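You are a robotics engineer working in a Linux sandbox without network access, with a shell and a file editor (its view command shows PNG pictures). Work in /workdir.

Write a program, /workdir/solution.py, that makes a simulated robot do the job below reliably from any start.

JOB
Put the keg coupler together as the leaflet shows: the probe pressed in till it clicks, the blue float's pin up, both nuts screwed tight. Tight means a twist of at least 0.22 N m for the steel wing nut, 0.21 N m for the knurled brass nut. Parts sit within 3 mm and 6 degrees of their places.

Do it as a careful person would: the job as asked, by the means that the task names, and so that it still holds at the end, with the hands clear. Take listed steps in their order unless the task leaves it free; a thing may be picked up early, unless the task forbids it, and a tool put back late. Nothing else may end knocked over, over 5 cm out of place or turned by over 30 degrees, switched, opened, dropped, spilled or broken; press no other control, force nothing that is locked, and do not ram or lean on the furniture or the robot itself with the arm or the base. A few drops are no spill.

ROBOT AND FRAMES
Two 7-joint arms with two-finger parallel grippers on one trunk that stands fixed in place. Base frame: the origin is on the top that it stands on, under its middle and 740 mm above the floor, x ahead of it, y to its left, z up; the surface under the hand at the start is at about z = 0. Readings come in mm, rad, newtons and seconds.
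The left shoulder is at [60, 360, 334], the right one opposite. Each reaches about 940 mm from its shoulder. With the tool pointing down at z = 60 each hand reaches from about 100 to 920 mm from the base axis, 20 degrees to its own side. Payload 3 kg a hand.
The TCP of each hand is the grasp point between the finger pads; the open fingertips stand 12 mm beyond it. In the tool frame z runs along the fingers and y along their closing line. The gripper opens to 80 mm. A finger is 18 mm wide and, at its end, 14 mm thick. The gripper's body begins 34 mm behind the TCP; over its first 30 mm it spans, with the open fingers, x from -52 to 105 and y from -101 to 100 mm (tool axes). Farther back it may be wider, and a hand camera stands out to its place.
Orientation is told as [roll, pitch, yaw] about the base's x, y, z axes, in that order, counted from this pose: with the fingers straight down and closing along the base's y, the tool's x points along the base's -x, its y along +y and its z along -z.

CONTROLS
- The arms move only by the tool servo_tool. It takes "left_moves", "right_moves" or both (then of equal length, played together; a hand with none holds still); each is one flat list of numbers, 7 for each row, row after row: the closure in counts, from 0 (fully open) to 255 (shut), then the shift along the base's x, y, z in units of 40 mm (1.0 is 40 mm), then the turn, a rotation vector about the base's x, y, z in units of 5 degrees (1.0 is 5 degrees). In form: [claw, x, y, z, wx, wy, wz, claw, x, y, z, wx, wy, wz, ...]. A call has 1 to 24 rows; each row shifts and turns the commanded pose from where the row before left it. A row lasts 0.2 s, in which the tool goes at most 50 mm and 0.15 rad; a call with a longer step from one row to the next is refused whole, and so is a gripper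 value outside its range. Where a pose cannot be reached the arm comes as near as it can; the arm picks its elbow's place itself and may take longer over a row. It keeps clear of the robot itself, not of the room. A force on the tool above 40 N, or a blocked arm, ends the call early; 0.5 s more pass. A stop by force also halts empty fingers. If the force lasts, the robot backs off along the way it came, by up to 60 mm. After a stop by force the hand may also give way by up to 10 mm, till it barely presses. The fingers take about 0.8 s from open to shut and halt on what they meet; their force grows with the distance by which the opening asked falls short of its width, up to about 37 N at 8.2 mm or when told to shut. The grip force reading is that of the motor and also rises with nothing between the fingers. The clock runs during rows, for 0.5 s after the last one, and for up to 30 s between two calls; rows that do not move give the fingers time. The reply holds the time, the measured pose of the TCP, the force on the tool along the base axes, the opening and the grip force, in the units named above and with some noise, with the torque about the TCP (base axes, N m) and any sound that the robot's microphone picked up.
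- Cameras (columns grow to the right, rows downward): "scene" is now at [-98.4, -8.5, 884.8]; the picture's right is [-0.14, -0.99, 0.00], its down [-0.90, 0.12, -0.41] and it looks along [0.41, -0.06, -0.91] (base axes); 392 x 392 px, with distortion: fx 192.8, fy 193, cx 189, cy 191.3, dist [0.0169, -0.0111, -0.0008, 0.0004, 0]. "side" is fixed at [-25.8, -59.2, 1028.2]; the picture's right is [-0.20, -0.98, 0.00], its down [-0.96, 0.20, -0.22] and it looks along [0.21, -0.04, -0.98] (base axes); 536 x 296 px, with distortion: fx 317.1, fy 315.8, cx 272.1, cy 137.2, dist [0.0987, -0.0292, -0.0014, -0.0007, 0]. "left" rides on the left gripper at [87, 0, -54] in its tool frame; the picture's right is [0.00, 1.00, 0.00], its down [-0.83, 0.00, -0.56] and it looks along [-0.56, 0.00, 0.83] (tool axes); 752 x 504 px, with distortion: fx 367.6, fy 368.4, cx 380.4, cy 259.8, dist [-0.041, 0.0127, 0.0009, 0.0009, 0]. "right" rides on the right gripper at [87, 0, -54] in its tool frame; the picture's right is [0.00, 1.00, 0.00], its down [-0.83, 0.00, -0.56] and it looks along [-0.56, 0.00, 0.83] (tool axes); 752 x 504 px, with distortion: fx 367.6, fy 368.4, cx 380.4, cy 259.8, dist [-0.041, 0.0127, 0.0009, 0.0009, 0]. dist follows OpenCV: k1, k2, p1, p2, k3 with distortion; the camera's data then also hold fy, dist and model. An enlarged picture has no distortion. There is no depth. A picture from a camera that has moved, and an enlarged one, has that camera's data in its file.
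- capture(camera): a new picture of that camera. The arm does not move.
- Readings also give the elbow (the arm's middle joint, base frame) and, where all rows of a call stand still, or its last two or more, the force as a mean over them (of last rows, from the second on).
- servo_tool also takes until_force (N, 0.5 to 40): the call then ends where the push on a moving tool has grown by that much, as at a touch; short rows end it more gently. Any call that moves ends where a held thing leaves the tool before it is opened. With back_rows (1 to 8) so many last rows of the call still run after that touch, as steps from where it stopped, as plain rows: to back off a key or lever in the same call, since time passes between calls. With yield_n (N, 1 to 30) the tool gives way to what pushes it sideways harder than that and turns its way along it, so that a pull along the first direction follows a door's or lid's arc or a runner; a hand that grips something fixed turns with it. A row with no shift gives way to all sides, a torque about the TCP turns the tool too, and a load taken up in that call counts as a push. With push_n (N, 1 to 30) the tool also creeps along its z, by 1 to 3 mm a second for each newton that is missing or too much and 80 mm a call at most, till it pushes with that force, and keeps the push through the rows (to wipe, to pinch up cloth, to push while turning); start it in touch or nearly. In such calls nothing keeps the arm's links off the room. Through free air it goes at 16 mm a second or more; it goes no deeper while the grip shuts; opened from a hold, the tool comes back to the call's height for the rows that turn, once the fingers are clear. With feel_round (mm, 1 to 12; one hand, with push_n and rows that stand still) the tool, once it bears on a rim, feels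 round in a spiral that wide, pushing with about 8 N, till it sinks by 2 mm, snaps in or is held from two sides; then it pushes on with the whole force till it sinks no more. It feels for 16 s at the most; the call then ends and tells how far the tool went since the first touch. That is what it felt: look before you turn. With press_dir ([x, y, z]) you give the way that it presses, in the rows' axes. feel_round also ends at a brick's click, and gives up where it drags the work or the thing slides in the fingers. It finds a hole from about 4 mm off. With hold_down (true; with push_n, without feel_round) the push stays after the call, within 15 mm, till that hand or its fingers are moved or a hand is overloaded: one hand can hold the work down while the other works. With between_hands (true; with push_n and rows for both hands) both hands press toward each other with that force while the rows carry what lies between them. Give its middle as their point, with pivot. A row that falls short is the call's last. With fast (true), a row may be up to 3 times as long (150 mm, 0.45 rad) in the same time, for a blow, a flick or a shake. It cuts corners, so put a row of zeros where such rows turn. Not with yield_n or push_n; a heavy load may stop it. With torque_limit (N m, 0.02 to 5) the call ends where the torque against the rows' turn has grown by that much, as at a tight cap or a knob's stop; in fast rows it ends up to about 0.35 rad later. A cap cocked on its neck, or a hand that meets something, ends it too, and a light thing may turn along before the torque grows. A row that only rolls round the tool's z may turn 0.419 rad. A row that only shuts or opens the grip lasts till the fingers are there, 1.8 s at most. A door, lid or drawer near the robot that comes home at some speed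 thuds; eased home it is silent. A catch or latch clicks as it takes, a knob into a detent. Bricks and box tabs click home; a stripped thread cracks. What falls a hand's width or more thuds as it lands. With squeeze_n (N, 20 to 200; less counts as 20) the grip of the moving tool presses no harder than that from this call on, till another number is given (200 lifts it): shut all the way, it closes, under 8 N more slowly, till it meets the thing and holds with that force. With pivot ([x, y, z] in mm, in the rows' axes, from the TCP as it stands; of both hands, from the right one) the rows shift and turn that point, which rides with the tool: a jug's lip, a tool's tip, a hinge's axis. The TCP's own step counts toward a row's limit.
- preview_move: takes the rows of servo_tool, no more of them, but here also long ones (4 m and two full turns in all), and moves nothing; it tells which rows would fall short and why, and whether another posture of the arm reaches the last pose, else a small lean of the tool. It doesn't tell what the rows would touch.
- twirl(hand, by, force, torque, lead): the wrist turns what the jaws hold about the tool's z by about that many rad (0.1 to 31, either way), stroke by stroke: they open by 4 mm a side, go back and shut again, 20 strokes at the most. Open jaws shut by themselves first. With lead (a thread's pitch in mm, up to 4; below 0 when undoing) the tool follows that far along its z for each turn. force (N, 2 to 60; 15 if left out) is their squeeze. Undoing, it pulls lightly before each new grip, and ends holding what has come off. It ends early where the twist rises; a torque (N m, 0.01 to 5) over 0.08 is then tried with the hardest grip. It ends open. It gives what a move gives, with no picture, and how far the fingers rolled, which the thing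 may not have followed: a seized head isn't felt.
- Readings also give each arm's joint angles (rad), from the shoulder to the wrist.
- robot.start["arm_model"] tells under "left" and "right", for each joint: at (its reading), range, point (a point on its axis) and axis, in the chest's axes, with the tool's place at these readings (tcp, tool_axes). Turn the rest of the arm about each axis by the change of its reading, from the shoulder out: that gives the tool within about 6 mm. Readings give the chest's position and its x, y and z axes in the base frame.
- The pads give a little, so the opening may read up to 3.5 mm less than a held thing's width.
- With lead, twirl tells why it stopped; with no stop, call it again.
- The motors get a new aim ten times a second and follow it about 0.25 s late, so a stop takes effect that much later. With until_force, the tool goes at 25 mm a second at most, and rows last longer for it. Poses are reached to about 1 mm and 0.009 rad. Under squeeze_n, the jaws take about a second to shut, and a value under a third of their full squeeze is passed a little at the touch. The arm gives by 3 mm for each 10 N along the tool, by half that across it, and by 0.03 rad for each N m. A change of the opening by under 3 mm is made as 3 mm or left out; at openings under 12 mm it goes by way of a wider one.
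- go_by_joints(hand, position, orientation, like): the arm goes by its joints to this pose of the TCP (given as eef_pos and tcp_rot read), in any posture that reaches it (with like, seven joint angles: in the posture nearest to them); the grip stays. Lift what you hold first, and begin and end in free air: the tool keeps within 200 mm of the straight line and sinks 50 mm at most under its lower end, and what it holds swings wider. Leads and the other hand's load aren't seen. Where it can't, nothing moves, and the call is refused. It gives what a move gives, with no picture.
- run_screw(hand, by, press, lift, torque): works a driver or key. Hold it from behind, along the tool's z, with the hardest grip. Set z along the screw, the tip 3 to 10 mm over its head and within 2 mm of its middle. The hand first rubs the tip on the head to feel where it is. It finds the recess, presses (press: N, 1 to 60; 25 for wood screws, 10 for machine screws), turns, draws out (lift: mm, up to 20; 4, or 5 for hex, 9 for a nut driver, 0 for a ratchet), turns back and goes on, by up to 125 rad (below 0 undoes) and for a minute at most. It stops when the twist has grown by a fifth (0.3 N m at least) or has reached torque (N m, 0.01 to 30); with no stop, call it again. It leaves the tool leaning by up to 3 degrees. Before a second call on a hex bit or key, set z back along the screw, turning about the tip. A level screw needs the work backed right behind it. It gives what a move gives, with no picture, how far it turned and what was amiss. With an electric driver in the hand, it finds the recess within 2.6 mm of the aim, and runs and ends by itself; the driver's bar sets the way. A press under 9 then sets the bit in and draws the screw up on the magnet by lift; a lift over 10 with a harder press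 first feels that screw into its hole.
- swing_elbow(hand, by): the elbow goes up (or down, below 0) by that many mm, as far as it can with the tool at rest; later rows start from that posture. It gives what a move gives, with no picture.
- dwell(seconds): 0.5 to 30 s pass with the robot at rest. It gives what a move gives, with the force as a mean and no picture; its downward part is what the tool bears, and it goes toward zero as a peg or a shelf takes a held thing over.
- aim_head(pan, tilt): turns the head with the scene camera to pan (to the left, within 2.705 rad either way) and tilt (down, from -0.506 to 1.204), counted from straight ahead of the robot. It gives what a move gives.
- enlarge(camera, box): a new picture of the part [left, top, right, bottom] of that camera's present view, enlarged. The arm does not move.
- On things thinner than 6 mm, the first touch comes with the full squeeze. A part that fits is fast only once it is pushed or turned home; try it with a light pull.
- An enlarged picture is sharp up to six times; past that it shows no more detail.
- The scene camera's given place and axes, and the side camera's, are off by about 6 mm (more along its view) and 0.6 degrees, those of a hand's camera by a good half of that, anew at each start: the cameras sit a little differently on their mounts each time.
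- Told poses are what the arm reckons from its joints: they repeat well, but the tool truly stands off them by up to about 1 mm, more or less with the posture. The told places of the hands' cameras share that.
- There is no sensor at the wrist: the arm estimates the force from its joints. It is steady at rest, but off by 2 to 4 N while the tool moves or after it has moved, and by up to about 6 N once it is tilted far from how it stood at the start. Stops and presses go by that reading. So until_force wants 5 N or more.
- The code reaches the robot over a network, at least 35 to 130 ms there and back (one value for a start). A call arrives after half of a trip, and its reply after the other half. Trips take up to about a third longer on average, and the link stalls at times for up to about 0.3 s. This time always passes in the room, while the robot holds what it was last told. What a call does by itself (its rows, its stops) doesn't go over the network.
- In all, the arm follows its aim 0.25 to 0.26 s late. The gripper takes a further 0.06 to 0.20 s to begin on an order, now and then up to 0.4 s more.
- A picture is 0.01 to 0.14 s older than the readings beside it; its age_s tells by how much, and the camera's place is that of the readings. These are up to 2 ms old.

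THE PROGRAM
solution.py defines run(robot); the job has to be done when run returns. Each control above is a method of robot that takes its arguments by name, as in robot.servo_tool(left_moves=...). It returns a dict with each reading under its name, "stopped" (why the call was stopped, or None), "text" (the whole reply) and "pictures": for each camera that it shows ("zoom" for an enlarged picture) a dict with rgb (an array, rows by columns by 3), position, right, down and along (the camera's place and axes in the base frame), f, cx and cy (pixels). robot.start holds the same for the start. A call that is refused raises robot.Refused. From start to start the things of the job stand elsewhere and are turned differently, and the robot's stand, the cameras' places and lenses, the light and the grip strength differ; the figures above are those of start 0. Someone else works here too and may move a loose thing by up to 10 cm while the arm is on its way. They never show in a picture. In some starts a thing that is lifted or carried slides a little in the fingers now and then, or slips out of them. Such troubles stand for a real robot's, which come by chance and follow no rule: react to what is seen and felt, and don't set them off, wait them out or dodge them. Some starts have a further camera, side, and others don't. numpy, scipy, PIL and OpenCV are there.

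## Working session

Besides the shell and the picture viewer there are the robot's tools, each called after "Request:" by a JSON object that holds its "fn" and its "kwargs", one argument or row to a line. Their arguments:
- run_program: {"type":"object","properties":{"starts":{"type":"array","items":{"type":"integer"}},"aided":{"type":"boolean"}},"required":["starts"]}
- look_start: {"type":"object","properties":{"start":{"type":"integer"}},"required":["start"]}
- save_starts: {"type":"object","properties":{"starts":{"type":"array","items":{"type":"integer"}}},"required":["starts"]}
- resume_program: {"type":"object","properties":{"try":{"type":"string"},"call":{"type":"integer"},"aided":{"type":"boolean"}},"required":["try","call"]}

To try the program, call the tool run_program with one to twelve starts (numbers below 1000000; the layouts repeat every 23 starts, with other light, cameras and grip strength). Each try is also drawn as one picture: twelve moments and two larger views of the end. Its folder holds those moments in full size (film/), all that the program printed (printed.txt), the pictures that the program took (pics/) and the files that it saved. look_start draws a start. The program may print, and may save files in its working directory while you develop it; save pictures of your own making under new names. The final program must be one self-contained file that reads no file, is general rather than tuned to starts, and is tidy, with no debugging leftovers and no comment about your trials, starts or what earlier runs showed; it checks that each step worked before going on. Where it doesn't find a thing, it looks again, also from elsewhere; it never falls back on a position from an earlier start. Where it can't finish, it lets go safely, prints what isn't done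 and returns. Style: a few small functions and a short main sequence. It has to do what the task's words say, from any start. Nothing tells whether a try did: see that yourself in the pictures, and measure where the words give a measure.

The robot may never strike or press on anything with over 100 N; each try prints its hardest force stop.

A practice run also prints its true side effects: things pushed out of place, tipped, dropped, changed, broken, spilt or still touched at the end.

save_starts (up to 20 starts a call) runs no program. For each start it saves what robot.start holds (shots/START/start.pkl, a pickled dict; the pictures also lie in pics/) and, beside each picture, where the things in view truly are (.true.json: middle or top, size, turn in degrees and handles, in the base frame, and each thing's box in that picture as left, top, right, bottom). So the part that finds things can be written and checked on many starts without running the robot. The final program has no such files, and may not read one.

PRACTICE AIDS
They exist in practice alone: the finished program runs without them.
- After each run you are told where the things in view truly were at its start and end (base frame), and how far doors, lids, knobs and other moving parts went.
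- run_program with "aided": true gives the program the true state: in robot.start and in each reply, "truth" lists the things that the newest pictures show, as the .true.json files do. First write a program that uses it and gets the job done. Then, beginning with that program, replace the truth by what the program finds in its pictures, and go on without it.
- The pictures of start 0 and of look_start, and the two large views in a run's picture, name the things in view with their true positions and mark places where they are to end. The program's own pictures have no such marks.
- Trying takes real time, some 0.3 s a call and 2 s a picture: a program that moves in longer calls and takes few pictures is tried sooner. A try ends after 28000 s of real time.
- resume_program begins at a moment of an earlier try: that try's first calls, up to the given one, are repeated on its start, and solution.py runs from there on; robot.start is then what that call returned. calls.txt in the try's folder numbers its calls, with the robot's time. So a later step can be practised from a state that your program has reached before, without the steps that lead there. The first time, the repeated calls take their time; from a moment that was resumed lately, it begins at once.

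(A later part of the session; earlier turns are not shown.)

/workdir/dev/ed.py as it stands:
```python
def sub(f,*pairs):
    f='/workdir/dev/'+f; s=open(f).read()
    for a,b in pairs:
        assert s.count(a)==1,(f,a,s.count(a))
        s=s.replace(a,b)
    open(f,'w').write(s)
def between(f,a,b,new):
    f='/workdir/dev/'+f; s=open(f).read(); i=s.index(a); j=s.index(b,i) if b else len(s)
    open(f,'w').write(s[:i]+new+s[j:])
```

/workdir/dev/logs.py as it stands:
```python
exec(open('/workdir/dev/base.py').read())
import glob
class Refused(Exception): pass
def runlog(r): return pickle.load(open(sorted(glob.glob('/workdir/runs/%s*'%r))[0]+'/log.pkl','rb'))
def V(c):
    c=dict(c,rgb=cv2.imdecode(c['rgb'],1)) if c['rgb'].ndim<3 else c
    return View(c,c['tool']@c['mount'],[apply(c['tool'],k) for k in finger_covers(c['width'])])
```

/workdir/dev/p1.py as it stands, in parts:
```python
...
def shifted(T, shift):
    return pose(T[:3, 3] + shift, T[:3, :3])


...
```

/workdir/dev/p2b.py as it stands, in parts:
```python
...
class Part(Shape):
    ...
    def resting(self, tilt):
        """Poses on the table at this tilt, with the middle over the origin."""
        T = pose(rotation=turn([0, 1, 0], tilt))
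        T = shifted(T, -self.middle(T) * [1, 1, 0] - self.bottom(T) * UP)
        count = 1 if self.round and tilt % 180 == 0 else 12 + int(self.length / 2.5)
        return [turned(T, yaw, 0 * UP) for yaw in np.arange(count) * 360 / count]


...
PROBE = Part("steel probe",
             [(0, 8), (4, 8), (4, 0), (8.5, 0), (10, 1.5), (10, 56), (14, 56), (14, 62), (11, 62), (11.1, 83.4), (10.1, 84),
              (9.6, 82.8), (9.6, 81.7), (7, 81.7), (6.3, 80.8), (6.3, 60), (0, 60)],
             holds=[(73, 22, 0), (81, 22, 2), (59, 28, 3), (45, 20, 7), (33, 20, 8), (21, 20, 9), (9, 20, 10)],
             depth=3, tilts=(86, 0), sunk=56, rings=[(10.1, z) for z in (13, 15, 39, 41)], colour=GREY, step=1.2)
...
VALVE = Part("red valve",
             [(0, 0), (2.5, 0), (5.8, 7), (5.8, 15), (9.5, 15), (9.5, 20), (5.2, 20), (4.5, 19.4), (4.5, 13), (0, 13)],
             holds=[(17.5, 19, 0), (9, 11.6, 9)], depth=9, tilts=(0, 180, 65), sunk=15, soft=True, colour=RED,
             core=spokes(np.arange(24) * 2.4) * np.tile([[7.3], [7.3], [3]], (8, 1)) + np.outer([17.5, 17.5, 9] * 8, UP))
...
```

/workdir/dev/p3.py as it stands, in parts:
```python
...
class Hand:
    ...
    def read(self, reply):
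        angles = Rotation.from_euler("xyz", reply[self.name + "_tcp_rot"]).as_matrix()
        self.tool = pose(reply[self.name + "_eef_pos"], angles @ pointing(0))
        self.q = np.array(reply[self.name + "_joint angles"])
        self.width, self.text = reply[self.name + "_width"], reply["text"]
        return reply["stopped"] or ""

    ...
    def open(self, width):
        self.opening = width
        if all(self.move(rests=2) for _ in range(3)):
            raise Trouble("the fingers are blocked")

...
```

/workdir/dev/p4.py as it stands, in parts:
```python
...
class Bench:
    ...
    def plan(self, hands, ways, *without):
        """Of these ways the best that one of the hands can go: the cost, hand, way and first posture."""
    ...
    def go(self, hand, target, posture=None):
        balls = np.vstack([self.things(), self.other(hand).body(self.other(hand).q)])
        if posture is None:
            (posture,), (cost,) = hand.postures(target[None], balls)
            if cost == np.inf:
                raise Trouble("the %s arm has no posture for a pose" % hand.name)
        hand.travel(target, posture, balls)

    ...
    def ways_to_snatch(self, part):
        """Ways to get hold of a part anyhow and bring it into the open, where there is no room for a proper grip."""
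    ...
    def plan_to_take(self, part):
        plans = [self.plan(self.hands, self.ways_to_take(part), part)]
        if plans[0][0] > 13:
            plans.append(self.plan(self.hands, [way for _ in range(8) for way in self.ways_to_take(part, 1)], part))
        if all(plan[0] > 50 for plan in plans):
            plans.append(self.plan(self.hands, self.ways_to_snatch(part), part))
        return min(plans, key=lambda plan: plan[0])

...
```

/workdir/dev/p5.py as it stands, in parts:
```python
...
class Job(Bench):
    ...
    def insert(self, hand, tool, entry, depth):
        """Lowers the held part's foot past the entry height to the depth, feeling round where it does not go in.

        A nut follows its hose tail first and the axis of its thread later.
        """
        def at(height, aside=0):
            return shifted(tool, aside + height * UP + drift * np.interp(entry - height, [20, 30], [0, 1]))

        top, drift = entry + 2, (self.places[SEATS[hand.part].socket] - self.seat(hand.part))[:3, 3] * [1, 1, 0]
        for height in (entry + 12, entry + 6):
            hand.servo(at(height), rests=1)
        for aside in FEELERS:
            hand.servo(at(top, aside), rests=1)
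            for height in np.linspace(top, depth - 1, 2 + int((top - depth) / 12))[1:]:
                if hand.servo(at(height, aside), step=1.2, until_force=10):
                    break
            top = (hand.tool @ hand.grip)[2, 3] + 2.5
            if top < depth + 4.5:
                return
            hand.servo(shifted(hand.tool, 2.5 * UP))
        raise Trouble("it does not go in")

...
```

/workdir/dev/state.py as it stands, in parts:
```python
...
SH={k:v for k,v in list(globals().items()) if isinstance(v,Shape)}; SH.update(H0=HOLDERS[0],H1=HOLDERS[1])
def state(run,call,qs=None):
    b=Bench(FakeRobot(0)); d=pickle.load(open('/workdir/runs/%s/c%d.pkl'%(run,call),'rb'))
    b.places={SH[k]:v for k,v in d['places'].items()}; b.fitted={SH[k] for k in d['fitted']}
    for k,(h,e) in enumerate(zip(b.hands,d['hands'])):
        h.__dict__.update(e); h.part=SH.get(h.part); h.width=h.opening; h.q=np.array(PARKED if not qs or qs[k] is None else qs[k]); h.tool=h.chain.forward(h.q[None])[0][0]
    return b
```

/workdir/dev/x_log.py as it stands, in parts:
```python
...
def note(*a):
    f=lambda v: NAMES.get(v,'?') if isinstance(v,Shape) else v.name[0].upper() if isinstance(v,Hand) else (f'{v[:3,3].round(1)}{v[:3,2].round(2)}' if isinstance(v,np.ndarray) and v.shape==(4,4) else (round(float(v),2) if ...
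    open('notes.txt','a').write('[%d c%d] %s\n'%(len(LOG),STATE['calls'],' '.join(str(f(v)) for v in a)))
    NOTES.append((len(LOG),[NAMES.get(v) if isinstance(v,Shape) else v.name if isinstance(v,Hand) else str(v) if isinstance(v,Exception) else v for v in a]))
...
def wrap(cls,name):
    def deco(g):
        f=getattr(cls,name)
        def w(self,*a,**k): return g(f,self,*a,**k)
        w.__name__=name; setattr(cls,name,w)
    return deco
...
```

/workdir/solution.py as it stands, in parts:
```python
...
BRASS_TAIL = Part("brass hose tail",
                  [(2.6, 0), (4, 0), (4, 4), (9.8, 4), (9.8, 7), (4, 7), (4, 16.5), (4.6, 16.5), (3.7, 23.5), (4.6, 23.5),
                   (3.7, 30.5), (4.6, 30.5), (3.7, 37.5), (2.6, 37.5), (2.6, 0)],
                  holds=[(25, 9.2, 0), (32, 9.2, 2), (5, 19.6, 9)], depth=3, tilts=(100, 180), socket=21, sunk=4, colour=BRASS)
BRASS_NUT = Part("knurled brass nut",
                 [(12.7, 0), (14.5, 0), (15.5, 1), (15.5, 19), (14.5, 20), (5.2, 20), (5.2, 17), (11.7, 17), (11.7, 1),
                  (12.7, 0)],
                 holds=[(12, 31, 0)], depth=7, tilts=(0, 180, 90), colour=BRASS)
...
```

```bash
cd /workdir/dev; grep "STEP" ../runs/042_start153/notes.txt; python3 - <<'E'
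from ed import sub
sub('p5.py',
("""        A nut follows its hose tail first and the axis of its thread later.
""","""        A nut follows its hose tail first and the axis of its thread later. The probe may bind near the end of its bore
        while it is held; it slides on once it is let go.
"""),
("            if top < depth + 4.5:\n","            if top < depth + (10 if hand.part is PROBE else 4.5):\n"))
E
cat > x_153.py <<'E'

@wrap(Job,'__init__')
def w(f,b,robot):
    f(b,robot); b.places.pop(VALVE,None)
E
```

```text
[0 c0] STEP prepare t 0
[0 c4] STEP mount PROBE t 4.5
[26 c108] STEP press PROBE t 183.2
[28 c123] STEP mount FLOAT t 206.7
[36 c178] STEP mount SEAL t 282.0
[44 c230] STEP mount STEEL_TAIL t 353.5
[52 c280] STEP mount WING_NUT t 417.2
[60 c345] STEP tighten WING_NUT t 510.3
[62 c415] STEP mount VALVE t 654.9
[70 c467] STEP mount BRASS_TAIL t 725.4
[78 c527] STEP mount BRASS_NUT t 798.6
[85 c579] STEP tighten BRASS_NUT t 875.6
[87 c762] STEP finish t 1170.1
```

```bash
cd /workdir/dev; cat > x_153.py <<'E'

@wrap(Job,'__init__')
def w(f,b,robot):
    f(b,robot); b.places.pop(VALVE,None); b.places.pop(BRASS_NUT,None); b.places.pop(BRASS_TAIL,None)
E
./res 042_start153 415 mount VALVE x_153.py; tail -22 ../solution.py | cut -c1-150
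```

```text
        h.__dict__.update(e); h.part=SH.get(h.part); h.lens=d['lens'][h.name]
_run=run
def run(robot):
    t=time.time()
    try: _run(Spy(robot))
    finally:
        note('END real',time.time()-t,'cpu',time.process_time(),'robot',STATE['t'],{k:v.round().tolist() for k,v in REAL.items()})
        pickle.dump(dict(state(STATE['job']),log=LOG,notes=NOTES,go=GO,truth=robot.start.get('truth')),open('log.pkl','wb'))
RESUME=['042_start153/c415.pkl',('mount','VALVE')]
@wrap(Job,'__init__')
def w(f,b,robot):
    f(b,robot); restore(b,RESUME[0])
@wrap(Job,'attempt')
def w(f,b,step,*parts):
    if RESUME[1]:
        if (step.__name__,*[NAMES[p] for p in parts])!=RESUME[1]: return True
        RESUME[1]=None
    return f(b,step,*parts)

@wrap(Job,'__init__')
def w(f,b,robot):
    f(b,robot); b.places.pop(VALVE,None); b.places.pop(BRASS_NUT,None); b.places.pop(BRASS_TAIL,None)
```

Request:
{"fn": "resume_program", "kwargs": {
  "try": "039_start153",
  "call": 675,
  "aided": true
}}

```text
start 153: the program ran to its end; ended at 1723 s after 514 calls; force stops 0; side effects: none; picture: runs/043_start153/film.png
truly, at the start (base frame, mm): blue check float middle [381.0, 113.0, 13.0], turned 179.0 degrees; black seal middle [232.0, 186.0, 28.0], turned 81.0 degrees; steel hose tail middle [286.0, -316.0, 43.0], turned 102.0 degrees; red gas valve middle [397.0, -267.0, 10.0], turned -14.0 degrees; brass hose tail middle [296.0, -365.0, 39.0], turned 102.0 degrees; steel probe middle [333.0, 221.0, 13.0], turned 175.0 degrees; steel wing nut middle [163.0, 35.0, 10.0], turned -46.0 degrees; knurled brass nut middle [406.0, -130.0, 10.0], turned 87.0 degrees; leaflet middle [558.0, -243.0, 133.0], turned -88.0 degrees; beer parts holder middle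 [239.0, 235.0, 16.0], turned -99.0 degrees; gas parts holder middle [286.0, -316.0, 17.0], turned -78.0 degrees
truly, at the end (base frame, mm): blue check float middle [330.0, -50.0, 103.0], turned -173.0 degrees; black seal middle [330.0, -50.0, 124.0], turned 89.0 degrees; steel hose tail middle [330.0, -50.0, 144.0], turned 158.0 degrees; red gas valve middle [330.0, -110.0, 85.0], turned -108.0 degrees; brass hose tail middle [330.0, -110.0, 109.0], turned 76.0 degrees; steel probe middle [330.0, -50.0, 82.0], turned 177.0 degrees; steel wing nut middle [330.0, -50.0, 126.0], turned -58.0 degrees; knurled brass nut middle [330.0, -110.0, 92.0], turned 113.0 degrees
mount red valve - stopped in row 1 (right hand): the held thing left the tool; the commanded pose is now the measured one
Done.
```

```bash
cd /workdir/runs; grep -v "find_part loc" 043_start153/notes.txt | head -40 | cut -c1-230; grep "find_part loc VALVE" 043_start153/notes.txt | cut -c1-200
```

```text
[0 c0] STEP mount VALVE t 0
[9 c20] plan take L 52.06 [ 403.3 -190.    14.6][-0.13 -0.05 -0.99] w 29.21 t 0
[11 c29] take loc VALVE [ 403.  -200.8    3.1][-0.11  0.9   0.42] d[-0.9 -0.1  1.2] v2 0.69 p0.70 err[-1.   0.2  0.3] tilt65
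[11 c35] plan lay L 2.56 [402.9 180.3  15. ][-0.34  0.12 -0.93] w 29.7 t 0
[11 c49] POSTURE off 0.16 travel<go<approach
[16 c94] plan take R 5.18 [404.2 187.   19.8][-0.09 -0.15 -0.98] w 33.0 t 0
[17 c103] EVENT move<examine<take right hand out of reach, approached as far as the arm can: row 10 (row 10: joint 7 at its end (1 is at the shoulder); short by 0.0 mm and 0.122 rad)
[18 c105] take loc VALVE [394.6 171.4   1.6][0.46 0.78 0.42] d[-0.8 -0.5 -2. ] v2 0.4 p0.64 err[-0.8 -0.8 -0.2] tilt66
[18 c110] EVENT move<take<mount stopped in row 1 (right hand): the held thing left the tool; the commanded pose is now the measured one
[18 c110] TROUBLE stopped in row 1 (right hand): the held thing left the tool; the commanded pose is now the measured one
[18 c110] RETRY mount VALVE t 1137.1
[18 c113] plan lay R 3.27 [436.5 145.9  23.7][ 0.4  -0.7  -0.59] w 29.7 t 0
[23 c151] plan take R 1.79 [440.5 140.8  27.2][ 0.  0. -1.] w 33.0 t 0
[24 c159] EVENT move<examine<take right hand out of reach, approached as far as the arm can: row 9 (row 9: the arm would meet the robot's body; short by 0.0 mm and 0.105 rad)
[25 c161] take loc VALVE [440.3 140.1   0.1][0. 0. 1.] d[-0.2 -0.7 -0.7] v2 0.46 p0.92 err[-0.7 -0.9  0.1] tilt0
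[26 c168] grip VALVE R [-0.9  0.2 26.9][ 0.   -0.01 -1.  ] d[-0.3 -0.  -0.3] bias -1.05 w 16.6 [0.6, 0.6] err[-0.2 -0.1  0.3] tilt1
[26 c168] plan put R 5.29 [ 328.7 -110.4  106.9][ 0.   -0.01 -1.  ] w 26.6 t 0
[26 c191] POSTURE off 0.17 travel<go<approach
[28 c201] check_base fit PORT [ 329.6 -109.7    0.5][-0.01 -0.    1.  ] d[-0.2 -0.1  0.5] v2 0.61 p0.88 
[29 c202] grip VALVE R [-0.9  0.2 26.9][ 0.   -0.01 -1.  ] d[0. 0. 0.] bias -1.0 w 16.6 [0.57, 0.57] err[-0.1  0.3 -0.6] tilt0
[29 c207] insert VALVE entry 90.0 depth 77.0 off [ 0.1 -0.2] foot 75.17 calls 5
[31 c220] sits fit VALVE.crown [ 328.9 -109.9   75.6][0. 0. 1.] d[-0.  0.  0.] v2 0.66 p0.73 err[-1.1  0.1  0.6] tilt0
[31 c220] STEP mount BRASS_TAIL t 1277.3
[31 c222] plan take L 3.94 [ 296.4 -364.7   49. ][ 0.  0. -1.] w 23.2 t 0.0
[33 c231] take loc BRASS_TAIL [ 295.5 -365.1   21.5][0. 0. 1.] d[-0.9 -0.4  0.6] v2 0.57 p0.72 err[-0.5 -0.1  1.3] tilt0
[34 c238] grip BRASS_TAIL L [ 0.1  0.1 28.4][ 0.01 -0.   -1.  ] d[-0.1 -0.3 -0.1] bias 0.52 w 7.8 [0.57, 0.57] err[-1.5  0.4  1.4] tilt0
[34 c238] plan put L 0.57 [ 328.7 -110.2  122.4][ 0.    0.01 -1.  ] w 17.8 t 0
[36 c259] check_base fit VALVE.crown [ 329.1 -109.9   75.4][-0.  0.  1.] d[ 0.2  0.  -0.2] v2 0.71 p0.71 err[-0.9  0.1  0.4] tilt0
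[37 c260] grip BRASS_TAIL L [ 0.2 -0.1 28.4][ 0.01  0.   -1.  ] d[ 0. -0.  0.] bias 0.6 w 7.8 [0.52, 0.52] err[-0.9 -0.3  0.5] tilt1
[37 c264] insert BRASS_TAIL entry 95.37 depth 91.0 off [-0.4 -0.3] foot 91.31 calls 4
[39 c273] sits fit BRASS_TAIL.crown [ 329.  -110.2   91.1][0.   0.01 1.  ] d[-0.  0.  0.] v2 0.6 p0.65 err[-1.  -0.1  0.8] tilt0
[39 c273] STEP mount BRASS_NUT t 1344.1
[39 c275] plan take R 9.91 [ 407.3 -129.8   18.7][-0.17 -0.03 -0.98] w 45.0 t 0.0
[40 c283] take loc BRASS_NUT [ 405.8 -130.3   -0.2][0. 0. 1.] d[-0.3 -0.3  0. ] v1 0.67 p0.73 err[-0.2 -0.3 -0.2] tilt0
[41 c290] grip BRASS_NUT R [-2.2 -0.  18.9][ 0.18  0.   -0.98] d[-0.  -0.3 -0. ] bias -0.51 w 29.8 [0.62, 0.62] err[-0.   0.2 -0.1] tilt0
[41 c290] plan put R 2.37 [ 329.6 -109.1  109.5][-0.09 -0.15 -0.98] w 39.8 t 0
[43 c304] check_base fit BRASS_TAIL.crown [ 329.2 -110.3   91. ][-0.01 -0.    1.  ] d[ 0.1 -0.2 -0. ] v2 0.63 p0.73 err[-0.9 -0.3  0.8] tilt0
[44 c305] grip BRASS_NUT R [-2.2  0.  18.8][ 0.18  0.   -0.98] d[-0.  0. -0.] bias -0.43 w 29.8 [0.48, 0.48] err[-0.2 -0.1  0.3] tilt0
[44 c312] insert BRASS_NUT entry 128.54 depth 87.5 off [0.2 0.1] foot 87.35 calls 7
[46 c326] sits fit BRASS_NUT [ 329.3 -109.9   87.3][0. 0. 1.] d[-0. -0.  0.] v2 0.51 p0.64 err[-0.7  0.2  0.3] tilt0
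[5 c16] find_part loc VALVE [ 398.9 -181.8   -1.3][0. 0. 1.] d[-0.2 -1.  -0. ] v1 0.19 p0.54 err[-4.1 10.2  1.7] tilt65
[5 c16] find_part loc VALVE [ 404.6 -187.5   20. ][ 0.  0. -1.] d[ 5.6 -6.7  0. ] v1 0.2 p0.72 err[1.6 4.5 3. ] tilt65
[5 c16] find_part loc VALVE [ 393.2 -181.3    2.4][ 0.78 -0.46  0.43] d[ 1.9 -5.2  0.1] v1 0.19 p0.65 err[-2.   6.  -0.3] tilt65
[6 c17] find_part loc VALVE [ 398.9 -181.8   -1.3][0. 0. 1.] d[-0.1 -1.   0. ] v1 0.19 p0.54 err[-4.1 10.2  1.7] tilt65
[6 c17] find_part loc VALVE [ 404.4 -187.3   20. ][ 0.  0. -1.] d[ 5.4 -6.5 -0. ] v1 0.2 p0.73 err[1.4 4.7 3. ] tilt65
[6 c17] find_part loc VALVE [ 392.8 -181.9    2.5][ 0.8  -0.44  0.41] d[ 1.7 -5.5  0.1] v1 0.21 p0.67 err[-2.3  5.7 -0.4] tilt65
[7 c18] find_part loc VALVE [ 398.5 -181.7    0.3][0. 0. 1.] d[0.6 2.1 0. ] v1 0.19 p0.54 err[-4.5 10.3  3.3] tilt65
[7 c18] find_part loc VALVE [ 404.3 -187.3   20. ][ 0.  0. -1.] d[ 6.4 -3.5 -0. ] v1 0.18 p0.74 err[1.3 4.7 3. ] tilt65
[7 c18] find_part loc VALVE [ 404.  -200.8    2. ][-0.11  0.9   0.42] d[ 5.  -8.  -0.4] v1 0.73 p0.71 err[-0.1  0.2 -0.8] tilt65
[16 c94] find_part loc VALVE [397.6 176.6  -0.3][0. 0. 1.] d[-2.9 -3.   0. ] v1 0.12 p0.42 err[-2.4 -3.4  3.7] tilt66
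[16 c94] find_part loc VALVE [399.7 179.4  20. ][ 0.  0. -1.] d[-0.8 -0.3  0. ] v1 0.15 p0.47 err[-0.3 -0.6  4. ] tilt66
[16 c94] find_part loc VALVE [395.4 171.8   3.8][0.46 0.79 0.41] d[-0.6  0.1  1.3] v1 0.73 p0.70 err[-0.  -0.3  1.8] tilt66
[23 c151] find_part loc VALVE [440.5 140.8   0.7][0. 0. 1.] d[ 0.5  0.2 -0. ] v1 0.71 p0.76 err[-0.5 -0.2  0.7] tilt0
[23 c151] find_part loc VALVE [449.5 138.1  20. ][ 0.  0. -1.] d[ 9.5 -2.5  0. ] v1 0.28 p0.73 err[ 8.5 -2.9  0. ] tilt0
[23 c151] find_part loc VALVE [454.3 136.7   2. ][-0.85  0.3   0.44] d[ 5.8 -1.  -0.2] v1 0.22 p0.62 err[ 4.8 -1.4 -3.7] tilt0
```

```bash
cd /workdir/dev; cat > x_snatch.py <<'E'

SN={}
@wrap(Bench,'plan_to_take')
def w(f,b,part):
    if SN.get(part,0)<1:
        SN[part]=1
        W=b.ways_to_snatch(part); c=np.percentile([x.cost for x in W],30) if W else 0
        p=b.plan(b.hands,[x for x in W if x.cost>c],part)
        note('SNATCH',part,len(W),p[0])
        if p[1]: return p
    return f(b,part)
E
./mk x_log.py x_snatch.py
```

```text
(no output)
```

Request:
{"fn": "run_program", "kwargs": {
  "starts": [166,167,163],
  "aided": true
}}

```text
start 166: the program ran to its end; ended at 1899 s after 1315 calls; force stops 0; side effects: none; picture: runs/044_start166/film.png
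truly, at the start (base frame, mm): blue check float middle [313.0, 250.0, 13.0], turned -28.0 degrees; black seal middle [216.0, 144.0, 28.0], turned 81.0 degrees; steel hose tail middle [314.0, -280.0, 43.0], turned 99.0 degrees; red gas valve middle [178.0, -29.0, 10.0], turned 103.0 degrees; brass hose tail middle [322.0, -329.0, 39.0], turned 99.0 degrees; steel probe middle [200.0, 46.0, 13.0], turned -145.0 degrees; steel wing nut middle [476.0, 119.0, 10.0], turned 5.0 degrees; knurled brass nut middle [450.0, -256.0, 10.0], turned 63.0 degrees; leaflet middle [612.0, -263.0, 133.0], turned -92.0 degrees; gas parts holder middle [314.0, -280.0, 17.0], turned -81.0 degrees
truly, at the end (base frame, mm): blue check float middle [330.0, -50.0, 103.0], turned -65.0 degrees; black seal middle [330.0, -50.0, 124.0], turned -20.0 degrees; steel hose tail middle [331.0, -50.0, 144.0], turned 146.0 degrees; red gas valve middle [330.0, -109.0, 85.0], turned -136.0 degrees; brass hose tail middle [330.0, -109.0, 109.0], turned -151.0 degrees; steel probe middle [330.0, -50.0, 82.0], turned 172.0 degrees; steel wing nut middle [330.0, -50.0, 126.0], turned 19.0 degrees; knurled brass nut middle [330.0, -110.0, 92.0], turned -2.0 degrees
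Done.

start 167: the program ran to its end; ended at 2097 s after 1381 calls; force stops 0; side effects: none; picture: runs/044_start167/film.png
truly, at the start (base frame, mm): black seal middle [144.0, 8.0, 28.0], turned 90.0 degrees; steel hose tail middle [120.0, -137.0, 43.0], turned 119.0 degrees; red gas valve middle [361.0, -3.0, 18.0], turned -11.0 degrees; brass hose tail middle [144.0, -181.0, 39.0], turned 119.0 degrees; steel probe middle [245.0, -37.0, 15.0], turned -86.0 degrees; steel wing nut middle [348.0, 138.0, 10.0], turned 48.0 degrees; knurled brass nut middle [387.0, 57.0, 10.0], turned -180.0 degrees; leaflet middle [566.0, -248.0, 133.0], turned -104.0 degrees
truly, at the end (base frame, mm): black seal middle [330.0, -50.0, 124.0], turned -147.0 degrees; steel hose tail middle [329.0, -50.0, 144.0], turned 36.0 degrees; red gas valve middle [330.0, -110.0, 85.0], turned 131.0 degrees; brass hose tail middle [330.0, -110.0, 109.0], turned -104.0 degrees; steel probe middle [330.0, -50.0, 82.0], turned 113.0 degrees; steel wing nut middle [330.0, -50.0, 126.0], turned -36.0 degrees; knurled brass nut middle [330.0, -110.0, 92.0], turned -175.0 degrees
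mount red valve - it is not properly in the fingers
mount brass hose tail - it is not properly in the fingers
Done.

start 163: the program ran to its end; ended at 2955 s after 2074 calls; force stops 0; side effects: none; picture: runs/044_start163/film.png
truly, at the start (base frame, mm): black seal middle [281.0, 136.0, 28.0], turned 107.0 degrees; steel hose tail middle [247.0, -264.0, 43.0], turned 122.0 degrees; red gas valve middle [235.0, -47.0, 10.0], turned 11.0 degrees; brass hose tail middle [274.0, -307.0, 39.0], turned 122.0 degrees; steel probe middle [429.0, 40.0, 13.0], turned 40.0 degrees; steel wing nut middle [431.0, 206.0, 10.0], turned -136.0 degrees; knurled brass nut middle [364.0, -238.0, 10.0], turned -25.0 degrees; leaflet middle [550.0, -250.0, 133.0], turned -91.0 degrees
truly, at the end (base frame, mm): black seal middle [330.0, -50.0, 124.0], turned 152.0 degrees; steel hose tail middle [331.0, -50.0, 144.0], turned -20.0 degrees; red gas valve middle [330.0, -109.0, 85.0], turned 73.0 degrees; brass hose tail middle [330.0, -109.0, 109.0], turned 14.0 degrees; steel probe middle [330.0, -50.0, 82.0], turned -122.0 degrees; steel wing nut middle [330.0, -50.0, 126.0], turned 83.0 degrees; knurled brass nut middle [732.0, 5.0, 16.0], turned -24.0 degrees
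mount black seal - the right arm was stopped on its way
mount red valve - the left arm was stopped on its way
mount knurled brass nut - the left arm was stopped on its way
mount knurled brass nut - it is nowhere to be seen
mount knurled brass nut - it is nowhere to be seen
mount knurled brass nut - it is nowhere to be seen
mount knurled brass nut - it is nowhere to be seen
mount knurled brass nut - it is nowhere to be seen
mount knurled brass nut - it is nowhere to be seen
mount knurled brass nut - it is nowhere to be seen
mount knurled brass nut - it is nowhere to be seen
mount knurled brass nut - it is nowhere to be seen
mount knurled brass nut - it is nowhere to be seen
mount knurled brass nut - it is nowhere to be seen
mount knurled brass nut - it is nowhere to be seen
mount knurled brass nut - it is nowhere to be seen
mount knurled brass nut - it is nowhere to be seen
Not done: mount knurled brass nut, tighten knurled brass nut
```

```bash
cd /workdir/runs; grep -n -E "SNATCH|TROUBLE|EVENT|plan lay" 044_start163/notes.txt | cut -c1-200 | head -50
```

```text
25:[20 c46] SNATCH PROBE 3326 55.87
28:[22 c61] plan lay L 2.87 [190.9  51.5  23.7][-0.05  0.   -1.  ] w 50.3 t 0
32:[28 c105] EVENT move<examine<take right hand out of reach, approached as far as the arm can: row 8 (row 8: the arm would meet the robot's body; short by 0.0 mm and 0.122 rad)
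41:[33 c181] EVENT move<push<press heard: snap
44:[35 c191] SNATCH FLOAT 4909 48.61
47:[37 c212] plan lay R 1.2 [420.6 103.9  14.6][-0.04 -0.2  -0.98] w 24.4 t 0
59:[50 c281] SNATCH SEAL 6000 49.99
62:[52 c299] plan lay R 11.4 [422.5 101.2  11.3][-0.05 -0.02 -1.  ] w 31.7 t 0
64:[52 c309] EVENT travel<go<approach stopped (right hand): the held thing left the tool; the commanded pose is now the measured one
65:[52 c309] TROUBLE the right arm was stopped on its way
67:[52 c311] plan lay R 11.76 [423.1 100.3  11.6][-0.1   0.   -0.99] w 28.8 t 0
81:[68 c385] SNATCH STEEL_TAIL 5809 48.39
84:[70 c399] plan lay L 14.18 [444.1 106.5  49.3][-0.49 -0.86 -0.16] w 22.8 t 0
105:[84 c540] SNATCH WING_NUT 1834 48.33
108:[86 c559] plan lay R 1.16 [419.3 181.6  23.5][-0.07 -0.08 -0.99] w 43.1 t 0
122:[99 c696] EVENT move<screw<wind stopped in row 12 (left hand): the torque grew by the amount asked; the commanded pose is now the measured one
123:[99 c702] EVENT move<screw<wind stopped in row 5 (left hand): the torque grew by the amount asked; the commanded pose is now the measured one
126:[101 c714] SNATCH VALVE 3923 48.57
129:[103 c729] plan lay L 38.11 [454.  163.6  59.4][-0.73 -0.27 -0.63] w 21.8 t 0
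130:[103 c761] EVENT travel<go<approach stopped (left hand): the held thing left the tool; the commanded pose is now the measured one
131:[103 c761] TROUBLE the left arm was stopped on its way
133:[103 c762] plan lay L 38.07 [448.4 171.7  59.4][-0.39 -0.67 -0.63] w 19.5 t 0
145:[114 c864] SNATCH BRASS_TAIL 5767 48.39
148:[116 c878] plan lay L 12.86 [444.6 167.8  46.5][-0.49 -0.85 -0.21] w 21.9 t 0
168:[130 c1027] SNATCH BRASS_NUT 3582 48.11
171:[132 c1041] plan lay L 2.49 [438.1 142.   23.1][-0.08  0.07 -0.99] w 43.8 t 0
172:[132 c1057] EVENT travel<go<approach stopped (left hand): the held thing left the tool; the commanded pose is now the measured one
173:[132 c1057] TROUBLE the left arm was stopped on its way
319:[190 c1131] TROUBLE it is nowhere to be seen
465:[248 c1203] TROUBLE it is nowhere to be seen
611:[306 c1275] TROUBLE it is nowhere to be seen
757:[364 c1348] TROUBLE it is nowhere to be seen
903:[422 c1420] TROUBLE it is nowhere to be seen
1049:[480 c1492] TROUBLE it is nowhere to be seen
1195:[538 c1564] TROUBLE it is nowhere to be seen
1341:[596 c1636] TROUBLE it is nowhere to be seen
1487:[654 c1709] TROUBLE it is nowhere to be seen
1633:[712 c1781] TROUBLE it is nowhere to be seen
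1779:[770 c1853] TROUBLE it is nowhere to be seen
1925:[828 c1925] TROUBLE it is nowhere to be seen
2071:[886 c1997] TROUBLE it is nowhere to be seen
2217:[944 c2070] TROUBLE it is nowhere to be seen
```

```bash
cd /workdir/runs; sed -n 168,176p 044_start163/notes.txt | cut -c1-200; awk '{split($1,a,"c"); if (a[2]>=1034 && a[2]<=1062) print}' 044_start163/moves.txt | cut -c1-200; cat ../dev/show.py | head -30; grep -o "err.*" 044_start163/notes.txt | tail -3
```

```text
[130 c1027] SNATCH BRASS_NUT 3582 48.11
[130 c1027] plan take L 48.11 [ 367.2 -236.    19.7][ 0.02  0.1  -0.99] w 37.6 t 0
[132 c1035] take loc BRASS_NUT [ 365.3 -238.2    0.5][0. 0. 1.] d[ 0.4 -0.6  1.6] v2 0.6 p0.58 err[ 1.3 -0.2  0.5] tilt0
[132 c1041] plan lay L 2.49 [438.1 142.   23.1][-0.08  0.07 -0.99] w 43.8 t 0
[132 c1057] EVENT travel<go<approach stopped (left hand): the held thing left the tool; the commanded pose is now the measured one
[132 c1057] TROUBLE the left arm was stopped on its way
[132 c1057] RETRY mount BRASS_NUT t 1494.2
[137 c1072] find_part loc BRASS_NUT [302.6  44.9  -0.6][0. 0. 1.] d[2.6 0.6 0. ] v1 0.09 p0.26 err[-429.4   39.9   -6.6] tilt90
[137 c1072] find_part loc BRASS_NUT [303.7  48.3  20. ][ 0. -0. -1.] d[3.6 4.  0. ] v1 0.06 p0.26 err[-428.3   43.3   -6. ] tilt90
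c1035 1469 r1.4 move<examine<take l [365.9, -241.1, 74.7] w37.4 g0.1 F[1.7, 1.5, 0.1] Mz-0.01 
c1036 1470 r0.5 move<take<mount l [367.5, -239.0, 45.4] w37.4 g0.1 F[0.6, 0.0, 2.6] Mz-0.14 
c1037 1472 r1.0 move<take<mount l [367.3, -238.0, 29.4] w37.4 g0.0 F[0.4, -0.5, 3.9] Mz-0.07 
c1038 1473 r0.6 move<take<mount l [368.0, -236.7, 21.8] w37.4 g0.0 F[0.5, -0.8, 5.4] Mz0.03 
c1039 1474 r1.0 move<<genexpr><open l [368.1, -236.8, 22.1] w29.8 g24.9 F[0.7, -0.8, 5.6] Mz0.01 
c1040 1475 r0.7 move<take<mount l [367.9, -236.1, 25.7] w29.8 g24.9 F[1.0, 0.5, 2.1] Mz-0.04 
c1041 1476 r1.0 move<take<mount l [365.8, -242.4, 81.4] w29.8 g24.5 F[2.4, -0.2, -0.1] Mz-0.11 
c1042 1480 r2.9 travel<go<approach l [362.8, -234.6, 75.9] w29.8 g25.1 F[2.4, -0.3, 1.2] Mz-0.08 
c1043 1481 r0.8 travel<go<approach l [360.7, -225.1, 75.2] w29.8 g25.3 F[1.7, 0.6, -0.4] Mz-0.09 
c1044 1482 r0.8 travel<go<approach l [358.3, -215.4, 75.4] w29.8 g25.0 F[1.7, -1.7, 1.6] Mz-0.1 
c1045 1483 r0.8 travel<go<approach l [356.3, -204.3, 95.1] w29.8 g25.0 F[-0.8, -1.7, 0.4] Mz-0.12 
c1046 1484 r0.8 travel<go<approach l [354.6, -192.0, 125.6] w29.8 g25.4 F[1.7, 1.7, -0.7] Mz-0.08 
c1047 1485 r1.0 travel<go<approach l [352.7, -178.5, 165.0] w29.8 g25.1 F[0.2, 0.3, -0.6] Mz-0.17 
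c1048 1486 r0.8 travel<go<approach l [350.7, -164.4, 175.6] w29.8 g24.8 F[1.1, -0.2, -0.7] Mz-0.11 
c1049 1486 r0.8 travel<go<approach l [348.6, -149.3, 175.4] w29.8 g24.8 F[0.9, -0.1, 1.5] Mz-0.23 
c1050 1487 r0.9 travel<go<approach l [347.4, -141.5, 185.8] w29.8 g25.3 F[0.6, -0.2, 0.7] Mz-0.01 
c1051 1488 r0.9 travel<go<approach l [346.5, -133.1, 185.2] w29.8 g24.9 F[0.8, 0.4, 1.7] Mz-0.14 
c1052 1489 r0.9 travel<go<approach l [344.1, -125.3, 185.8] w29.8 g25.3 F[0.3, -1.2, 1.0] Mz-0.2 
c1053 1490 r0.9 travel<go<approach l [341.8, -117.6, 185.4] w29.8 g24.9 F[-1.5, -0.6, 1.3] Mz0.0 
c1054 1491 r0.9 travel<go<approach l [338.1, -108.9, 185.1] w29.8 g24.4 F[0.1, -1.4, 1.7] Mz-0.15 
c1055 1492 r0.8 travel<go<approach l [362.4, -84.4, 185.3] w29.8 g25.2 F[0.3, -0.4, 0.2] Mz-0.17 
c1056 1493 r0.8 travel<go<approach l [382.8, -58.4, 186.1] w29.8 g25.3 F[-0.4, -1.5, -0.9] Mz-0.06 
c1057 1494 r0.8 travel<go<approach l [401.8, -31.1, 176.1] w0.0 g17.3 F[1.1, -1.8, 0.9] Mz-0.09 stopped (left hand): the held thing left the tool; the commanded pose is now the measured one
c1058 1495 r0.5 move<recover<attempt l [401.9, -31.1, 176.1] w0.0 g17.7 F[1.1, -1.8, 0.9] Mz-0.1 
c1059 1496 r0.5 move<recover<attempt r [278.5, -360.1, 603.5] w80.0 g0.0 F[1.5, 1.1, -2.3] Mz-0.14 
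c1060 1498 r0.6 move<<genexpr><open l [401.9, -31.1, 176.1] w79.7 g0.1 F[1.2, -1.7, 0.9] Mz-0.1 
c1061 1499 r0.8 travel<go<survey l [409.9, 9.0, 345.9] w79.7 g0.1 F[0.1, 0.4, 0.1] Mz-0.26 
c1062 1501 r0.7 travel<go<survey l [405.2, 79.1, 420.5] w79.7 g0.1 F[0.1, -0.2, 0.7] Mz-0.09 
# show.py run idx...  : montage of logged pictures with noted poses
exec(open('/workdir/dev/logs.py').read())
log=pickle.load(open(sorted(glob.glob('/workdir/runs/%s'%sys.argv[1])+glob.glob('/workdir/runs/%s_*'%sys.argv[1]))[0]+'/log.pkl','rb'))['log']; raw='r' in sys.argv
ims=[]
for i in [int(a) for a in sys.argv[2:] if a!='r']:
    c=log[i]; best={}
    for n,T,sh,who in c.get('fits',[]):
        if n not in best or sh>=best[n][1] or who=='sits': best[n]=(T,sh)
    ims.append(draw(V(c),[(eval(n),T) for n,(T,_) in best.items() if not raw],1.3,text=str(i)))
mont(ims,min(len(ims),3 if len(ims)<=9 else 4),(600 if len(ims)<=6 else 500) if len(ims)<=9 else 420)
err[-417.8  -27.5    2.4] tilt90
err[-421.5  -29.     2. ] tilt90
err[-422.9  -37.5    7.5] tilt90
```

View /workdir/runs/044_start163/film.png

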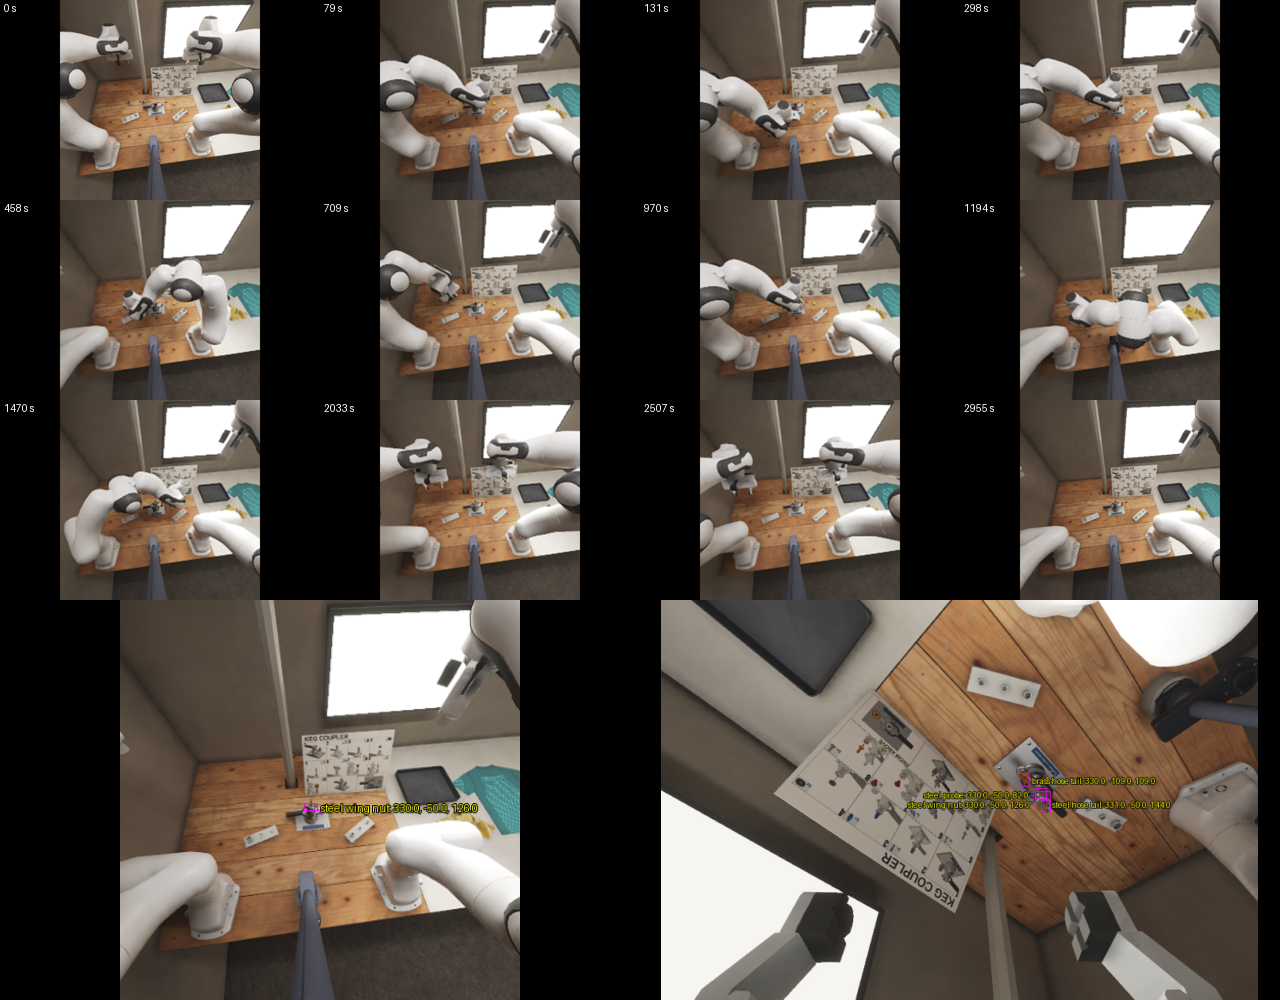

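```bash
cd /workdir/dev; cat sim.py | head -60; cat e_tight.py; cat state.py | head -30; ls ../runs/044_start163/film
```

```text
# offline stand-in robot for planning tests
exec(open('/workdir/dev/base.py').read()); exec(open('/workdir/dev/p4.py').read())
PO=pickle.load(open('/workdir/data/poses.pkl','rb'))
class FakeRobot:
    def __init__(s,k):
        import os
        s.start=pickle.load(open(f'/workdir/shots/{k}/start.pkl','rb'))
def bench(s):
    b=Bench(FakeRobot(s)); pl=pickle.load(open(f'/workdir/data/places{s}.pkl','rb')); tr=load(s)['truth']
    t=tr['leaflet']
    b.places={COUPLER:pl['coupler'],POST:pl['post'],LEAFLET:pose([*t['centre'][:2],0],turn(UP,t['yaw']+90)),HOLDERS[0]:pl['h0'],HOLDERS[1]:pl['h1']}
    for p,n in zip(PARTS,['steel probe','blue check float','black seal','steel hose tail','steel wing nut','red gas valve','brass hose tail','knurled brass nut']):
        t=tr[n]; T=PO.get((s,n),pl.get(n))
        if T is None or abs(T[2,2])>0.95:
            T=pose(t['centre'],turn(UP,t['yaw']+90*(p is WING_NUT))@turn([1,0,0],180*(t['tilt']>120)))@pose(-(10 if p is WING_NUT else p.length/2)*UP)
        b.places[p]=T
    return b
# random displaced parts: how often is there no plan to take them
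exec(open('/workdir/dev/sim.py').read())
def cases(s,n=2):
    b=bench(s); R=np.random.default_rng(s)
    b.places[BORE]=b.places[COUPLER]; b.places[PORT]=b.places[COUPLER]@pose([0,-60,0])
    for h in b.hands:
        h.q=PARKED; h.tool=h.chain.forward(PARKED[None])[0][0]
    for p in PARTS:
        S=SEATS[p]; m0=p.middle(b.places.pop(p)); things=np.vstack([b.things(),*(h.foot for h in b.hands)]); k=0
        while k<n:
            near=m0 if k%2==0 else b.places[S.socket][:3,3]
            spot=np.r_[near[:2]+R.uniform(30,110)*spokes(R.uniform(0,7,1))[0,:2],0]
            tilt=R.choice([t for t in p.tilts if 10<t<170] or p.tilts) if R.random()<0.7 and p not in (WING_NUT,BRASS_NUT) else R.choice(p.tilts[:2] if p is not PROBE else p.tilts[:1])
            T=turned(p.resting(tilt)[0],R.uniform(0,360),0*UP); T=shifted(T,spot+b.floor(spot)*UP)
            B=p.solid(T); keep=things[things[:,2]>7]
            if (cdist(B[:,:3],keep[:,:3])-keep[:,3]-B[:,3:]).min()<0: continue
            k+=1; b.places[p]=T; yield b,p,T,tilt,k
        b.places[p]=shifted(b.places[S.socket],(S.home or S.height)*UP)
if __name__=='__main__':
  for s in map(int,sys.argv[1:]):
    out=[]; t=time.time(); bad=[]
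    for b,p,T,tilt,k in cases(s):
        c,h,w,q=b.plan_to_take(p)
        if h is None: out.append('%s%d/%d %s'%(p.name.split()[-1],tilt,k,(p.middle(T)-b.places[BORE][:3,3])[:2].round())); bad.append((PARTS.index(p),k))
    pickle.dump(bad,open('/tmp/bad%d.pkl'%s,'wb'))
    print(s,round(time.time()-t),' | '.join(out),flush=True)
exec(open('/workdir/dev/sim.py').read())
SH={k:v for k,v in list(globals().items()) if isinstance(v,Shape)}; SH.update(H0=HOLDERS[0],H1=HOLDERS[1])
def state(run,call,qs=None):
    b=Bench(FakeRobot(0)); d=pickle.load(open('/workdir/runs/%s/c%d.pkl'%(run,call),'rb'))
    b.places={SH[k]:v for k,v in d['places'].items()}; b.fitted={SH[k] for k in d['fitted']}
    for k,(h,e) in enumerate(zip(b.hands,d['hands'])):
        h.__dict__.update(e); h.part=SH.get(h.part); h.width=h.opening; h.q=np.array(PARKED if not qs or qs[k] is None else qs[k]); h.tool=h.chain.forward(h.q[None])[0][0]
    return b
00_0s.png
01_79s.png
02_131s.png
03_298s.png
04_458s.png
05_709s.png
06_970s.png
07_1194s.png
08_1470s.png
09_2033s.png
10_2507s.png
11_2955s.png
```

```bash
cd /workdir/dev; cat > e_back.py <<'E'
exec(open('/workdir/dev/state.py').read())
b=state('044_start163',1057)
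for h in b.hands: h.part=None
print({k:v[:3,3].round() for k,v in ((n,b.places[s]) for n,s in SH.items() if s in b.places and n in('POST','LEAFLET','COUPLER'))})
for spot in [(732,5),(700,100),(730,200),(650,60),(650,200),(700,350),(620,-30),(640,-300),(732,-100)]:
    b.places[BRASS_NUT]=shifted(BRASS_NUT.resting(90)[3],np.r_[spot,0])
    t=time.time(); c,h,w,q=b.plan_to_take(BRASS_NUT); print(spot,c,h and h.name,round(time.time()-t))
E
OMP_NUM_THREADS=1 python3 e_back.py; python3 - <<'E'
from PIL import Image
im=Image.open('/workdir/runs/044_start163/film/11_2955s.png'); print(im.size)
im.resize((im.width*2,im.height*2),Image.LANCZOS).save('/tmp/m.png')
E
```

```text
{'COUPLER': array([330., -50.,   0.]), 'POST': array([550.,  29.,  -0.]), 'LEAFLET': array([ 548., -247.,   -0.])}
(732, 5) inf None 40
(700, 100) 52.55810637909298 left 19
(730, 200) 58.58274312544943 left 45
(650, 60) 51.890504326224914 left 13
(650, 200) 16.84831754291115 left 5
(700, 350) 28.862180011710183 left 10
(620, -30) inf None 17
(640, -300) inf None 21
(732, -100) inf None 36
(640, 400)
```

View /tmp/m.png

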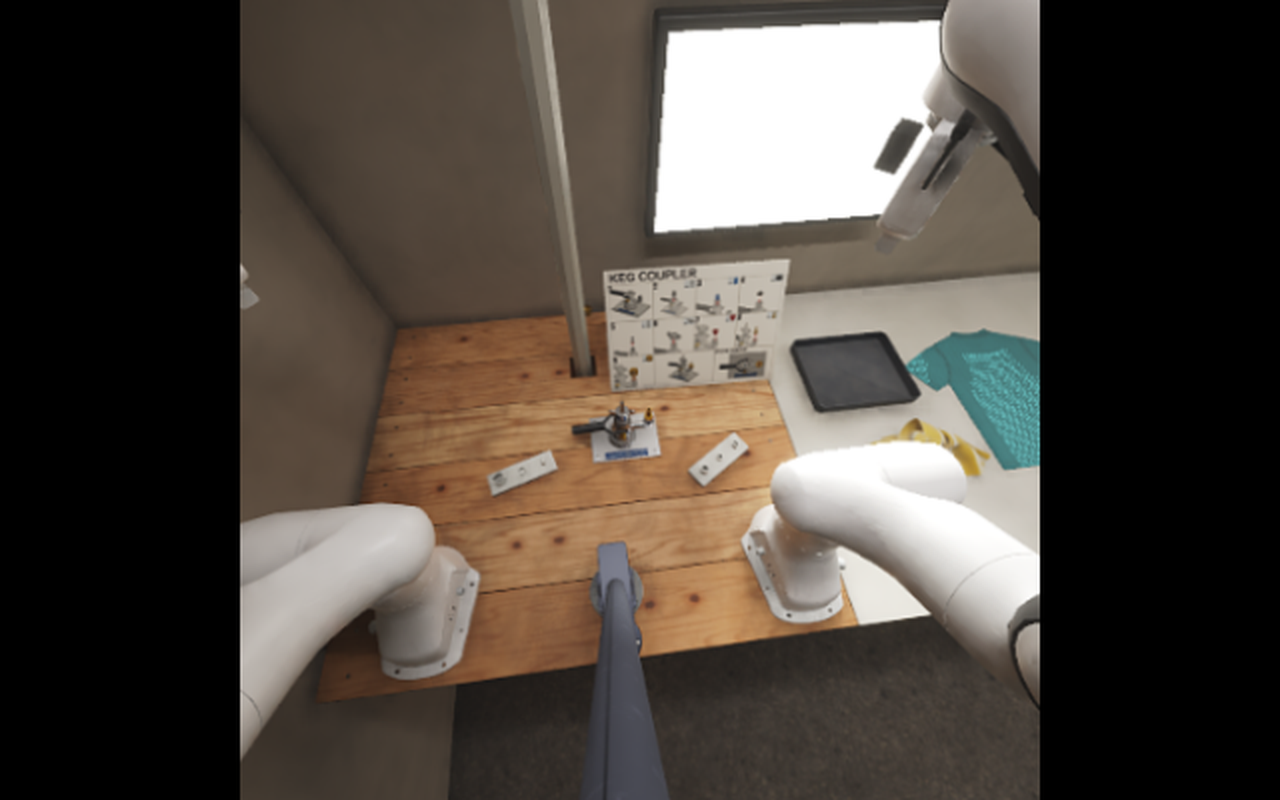

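```bash
cd /workdir/dev; ./mk; wc -l ../solution.py; awk 'length>130 {print FILENAME": "FNR": "length}' ../solution.py; grep -n -i -E "truth|pickle|open\(\"|aided|start [0-9]|trial" ../solution.py; python3 - <<'E'
import ast,re
src=open('/workdir/solution.py').read(); t=ast.parse(src)
names={n.name for n in ast.walk(t) if isinstance(n,(ast.FunctionDef,ast.ClassDef))}|{n.id for n in ast.walk(t) if isinstance(n,ast.Name) and isinstance(n.ctx,ast.Store)}|{n.attr for n in ast.walk(t) if isinstance(n,ast.Attribute) and isinstance(n.ctx,ast.Store)}
print('once only:',[n for n in names if len(re.findall(r'\b'+n+r'\b',src))<2])
print(sorted(((n.end_lineno-n.lineno+1,n.name) for n in ast.walk(t) if isinstance(n,ast.FunctionDef)),reverse=True)[:10])
E
cp ../solution.py old/solution_v2.py; for p in p1 p2 p2b p3 p4 p5; do cp $p.py old/${p}_045.py; done; diff old/solution_v1.py ../solution.py | grep -c '^[<>]'
```

```text
1339 ../solution.py
once only: ['run']
[(33, 'wind'), (33, 'ways_to_take'), (33, 'route'), (28, '__init__'), (27, 'take'), (25, 'fit'), (23, 'check_grip'), (22, 'insert'), (22, 'guesses'), (21, 'travel')]
55
```

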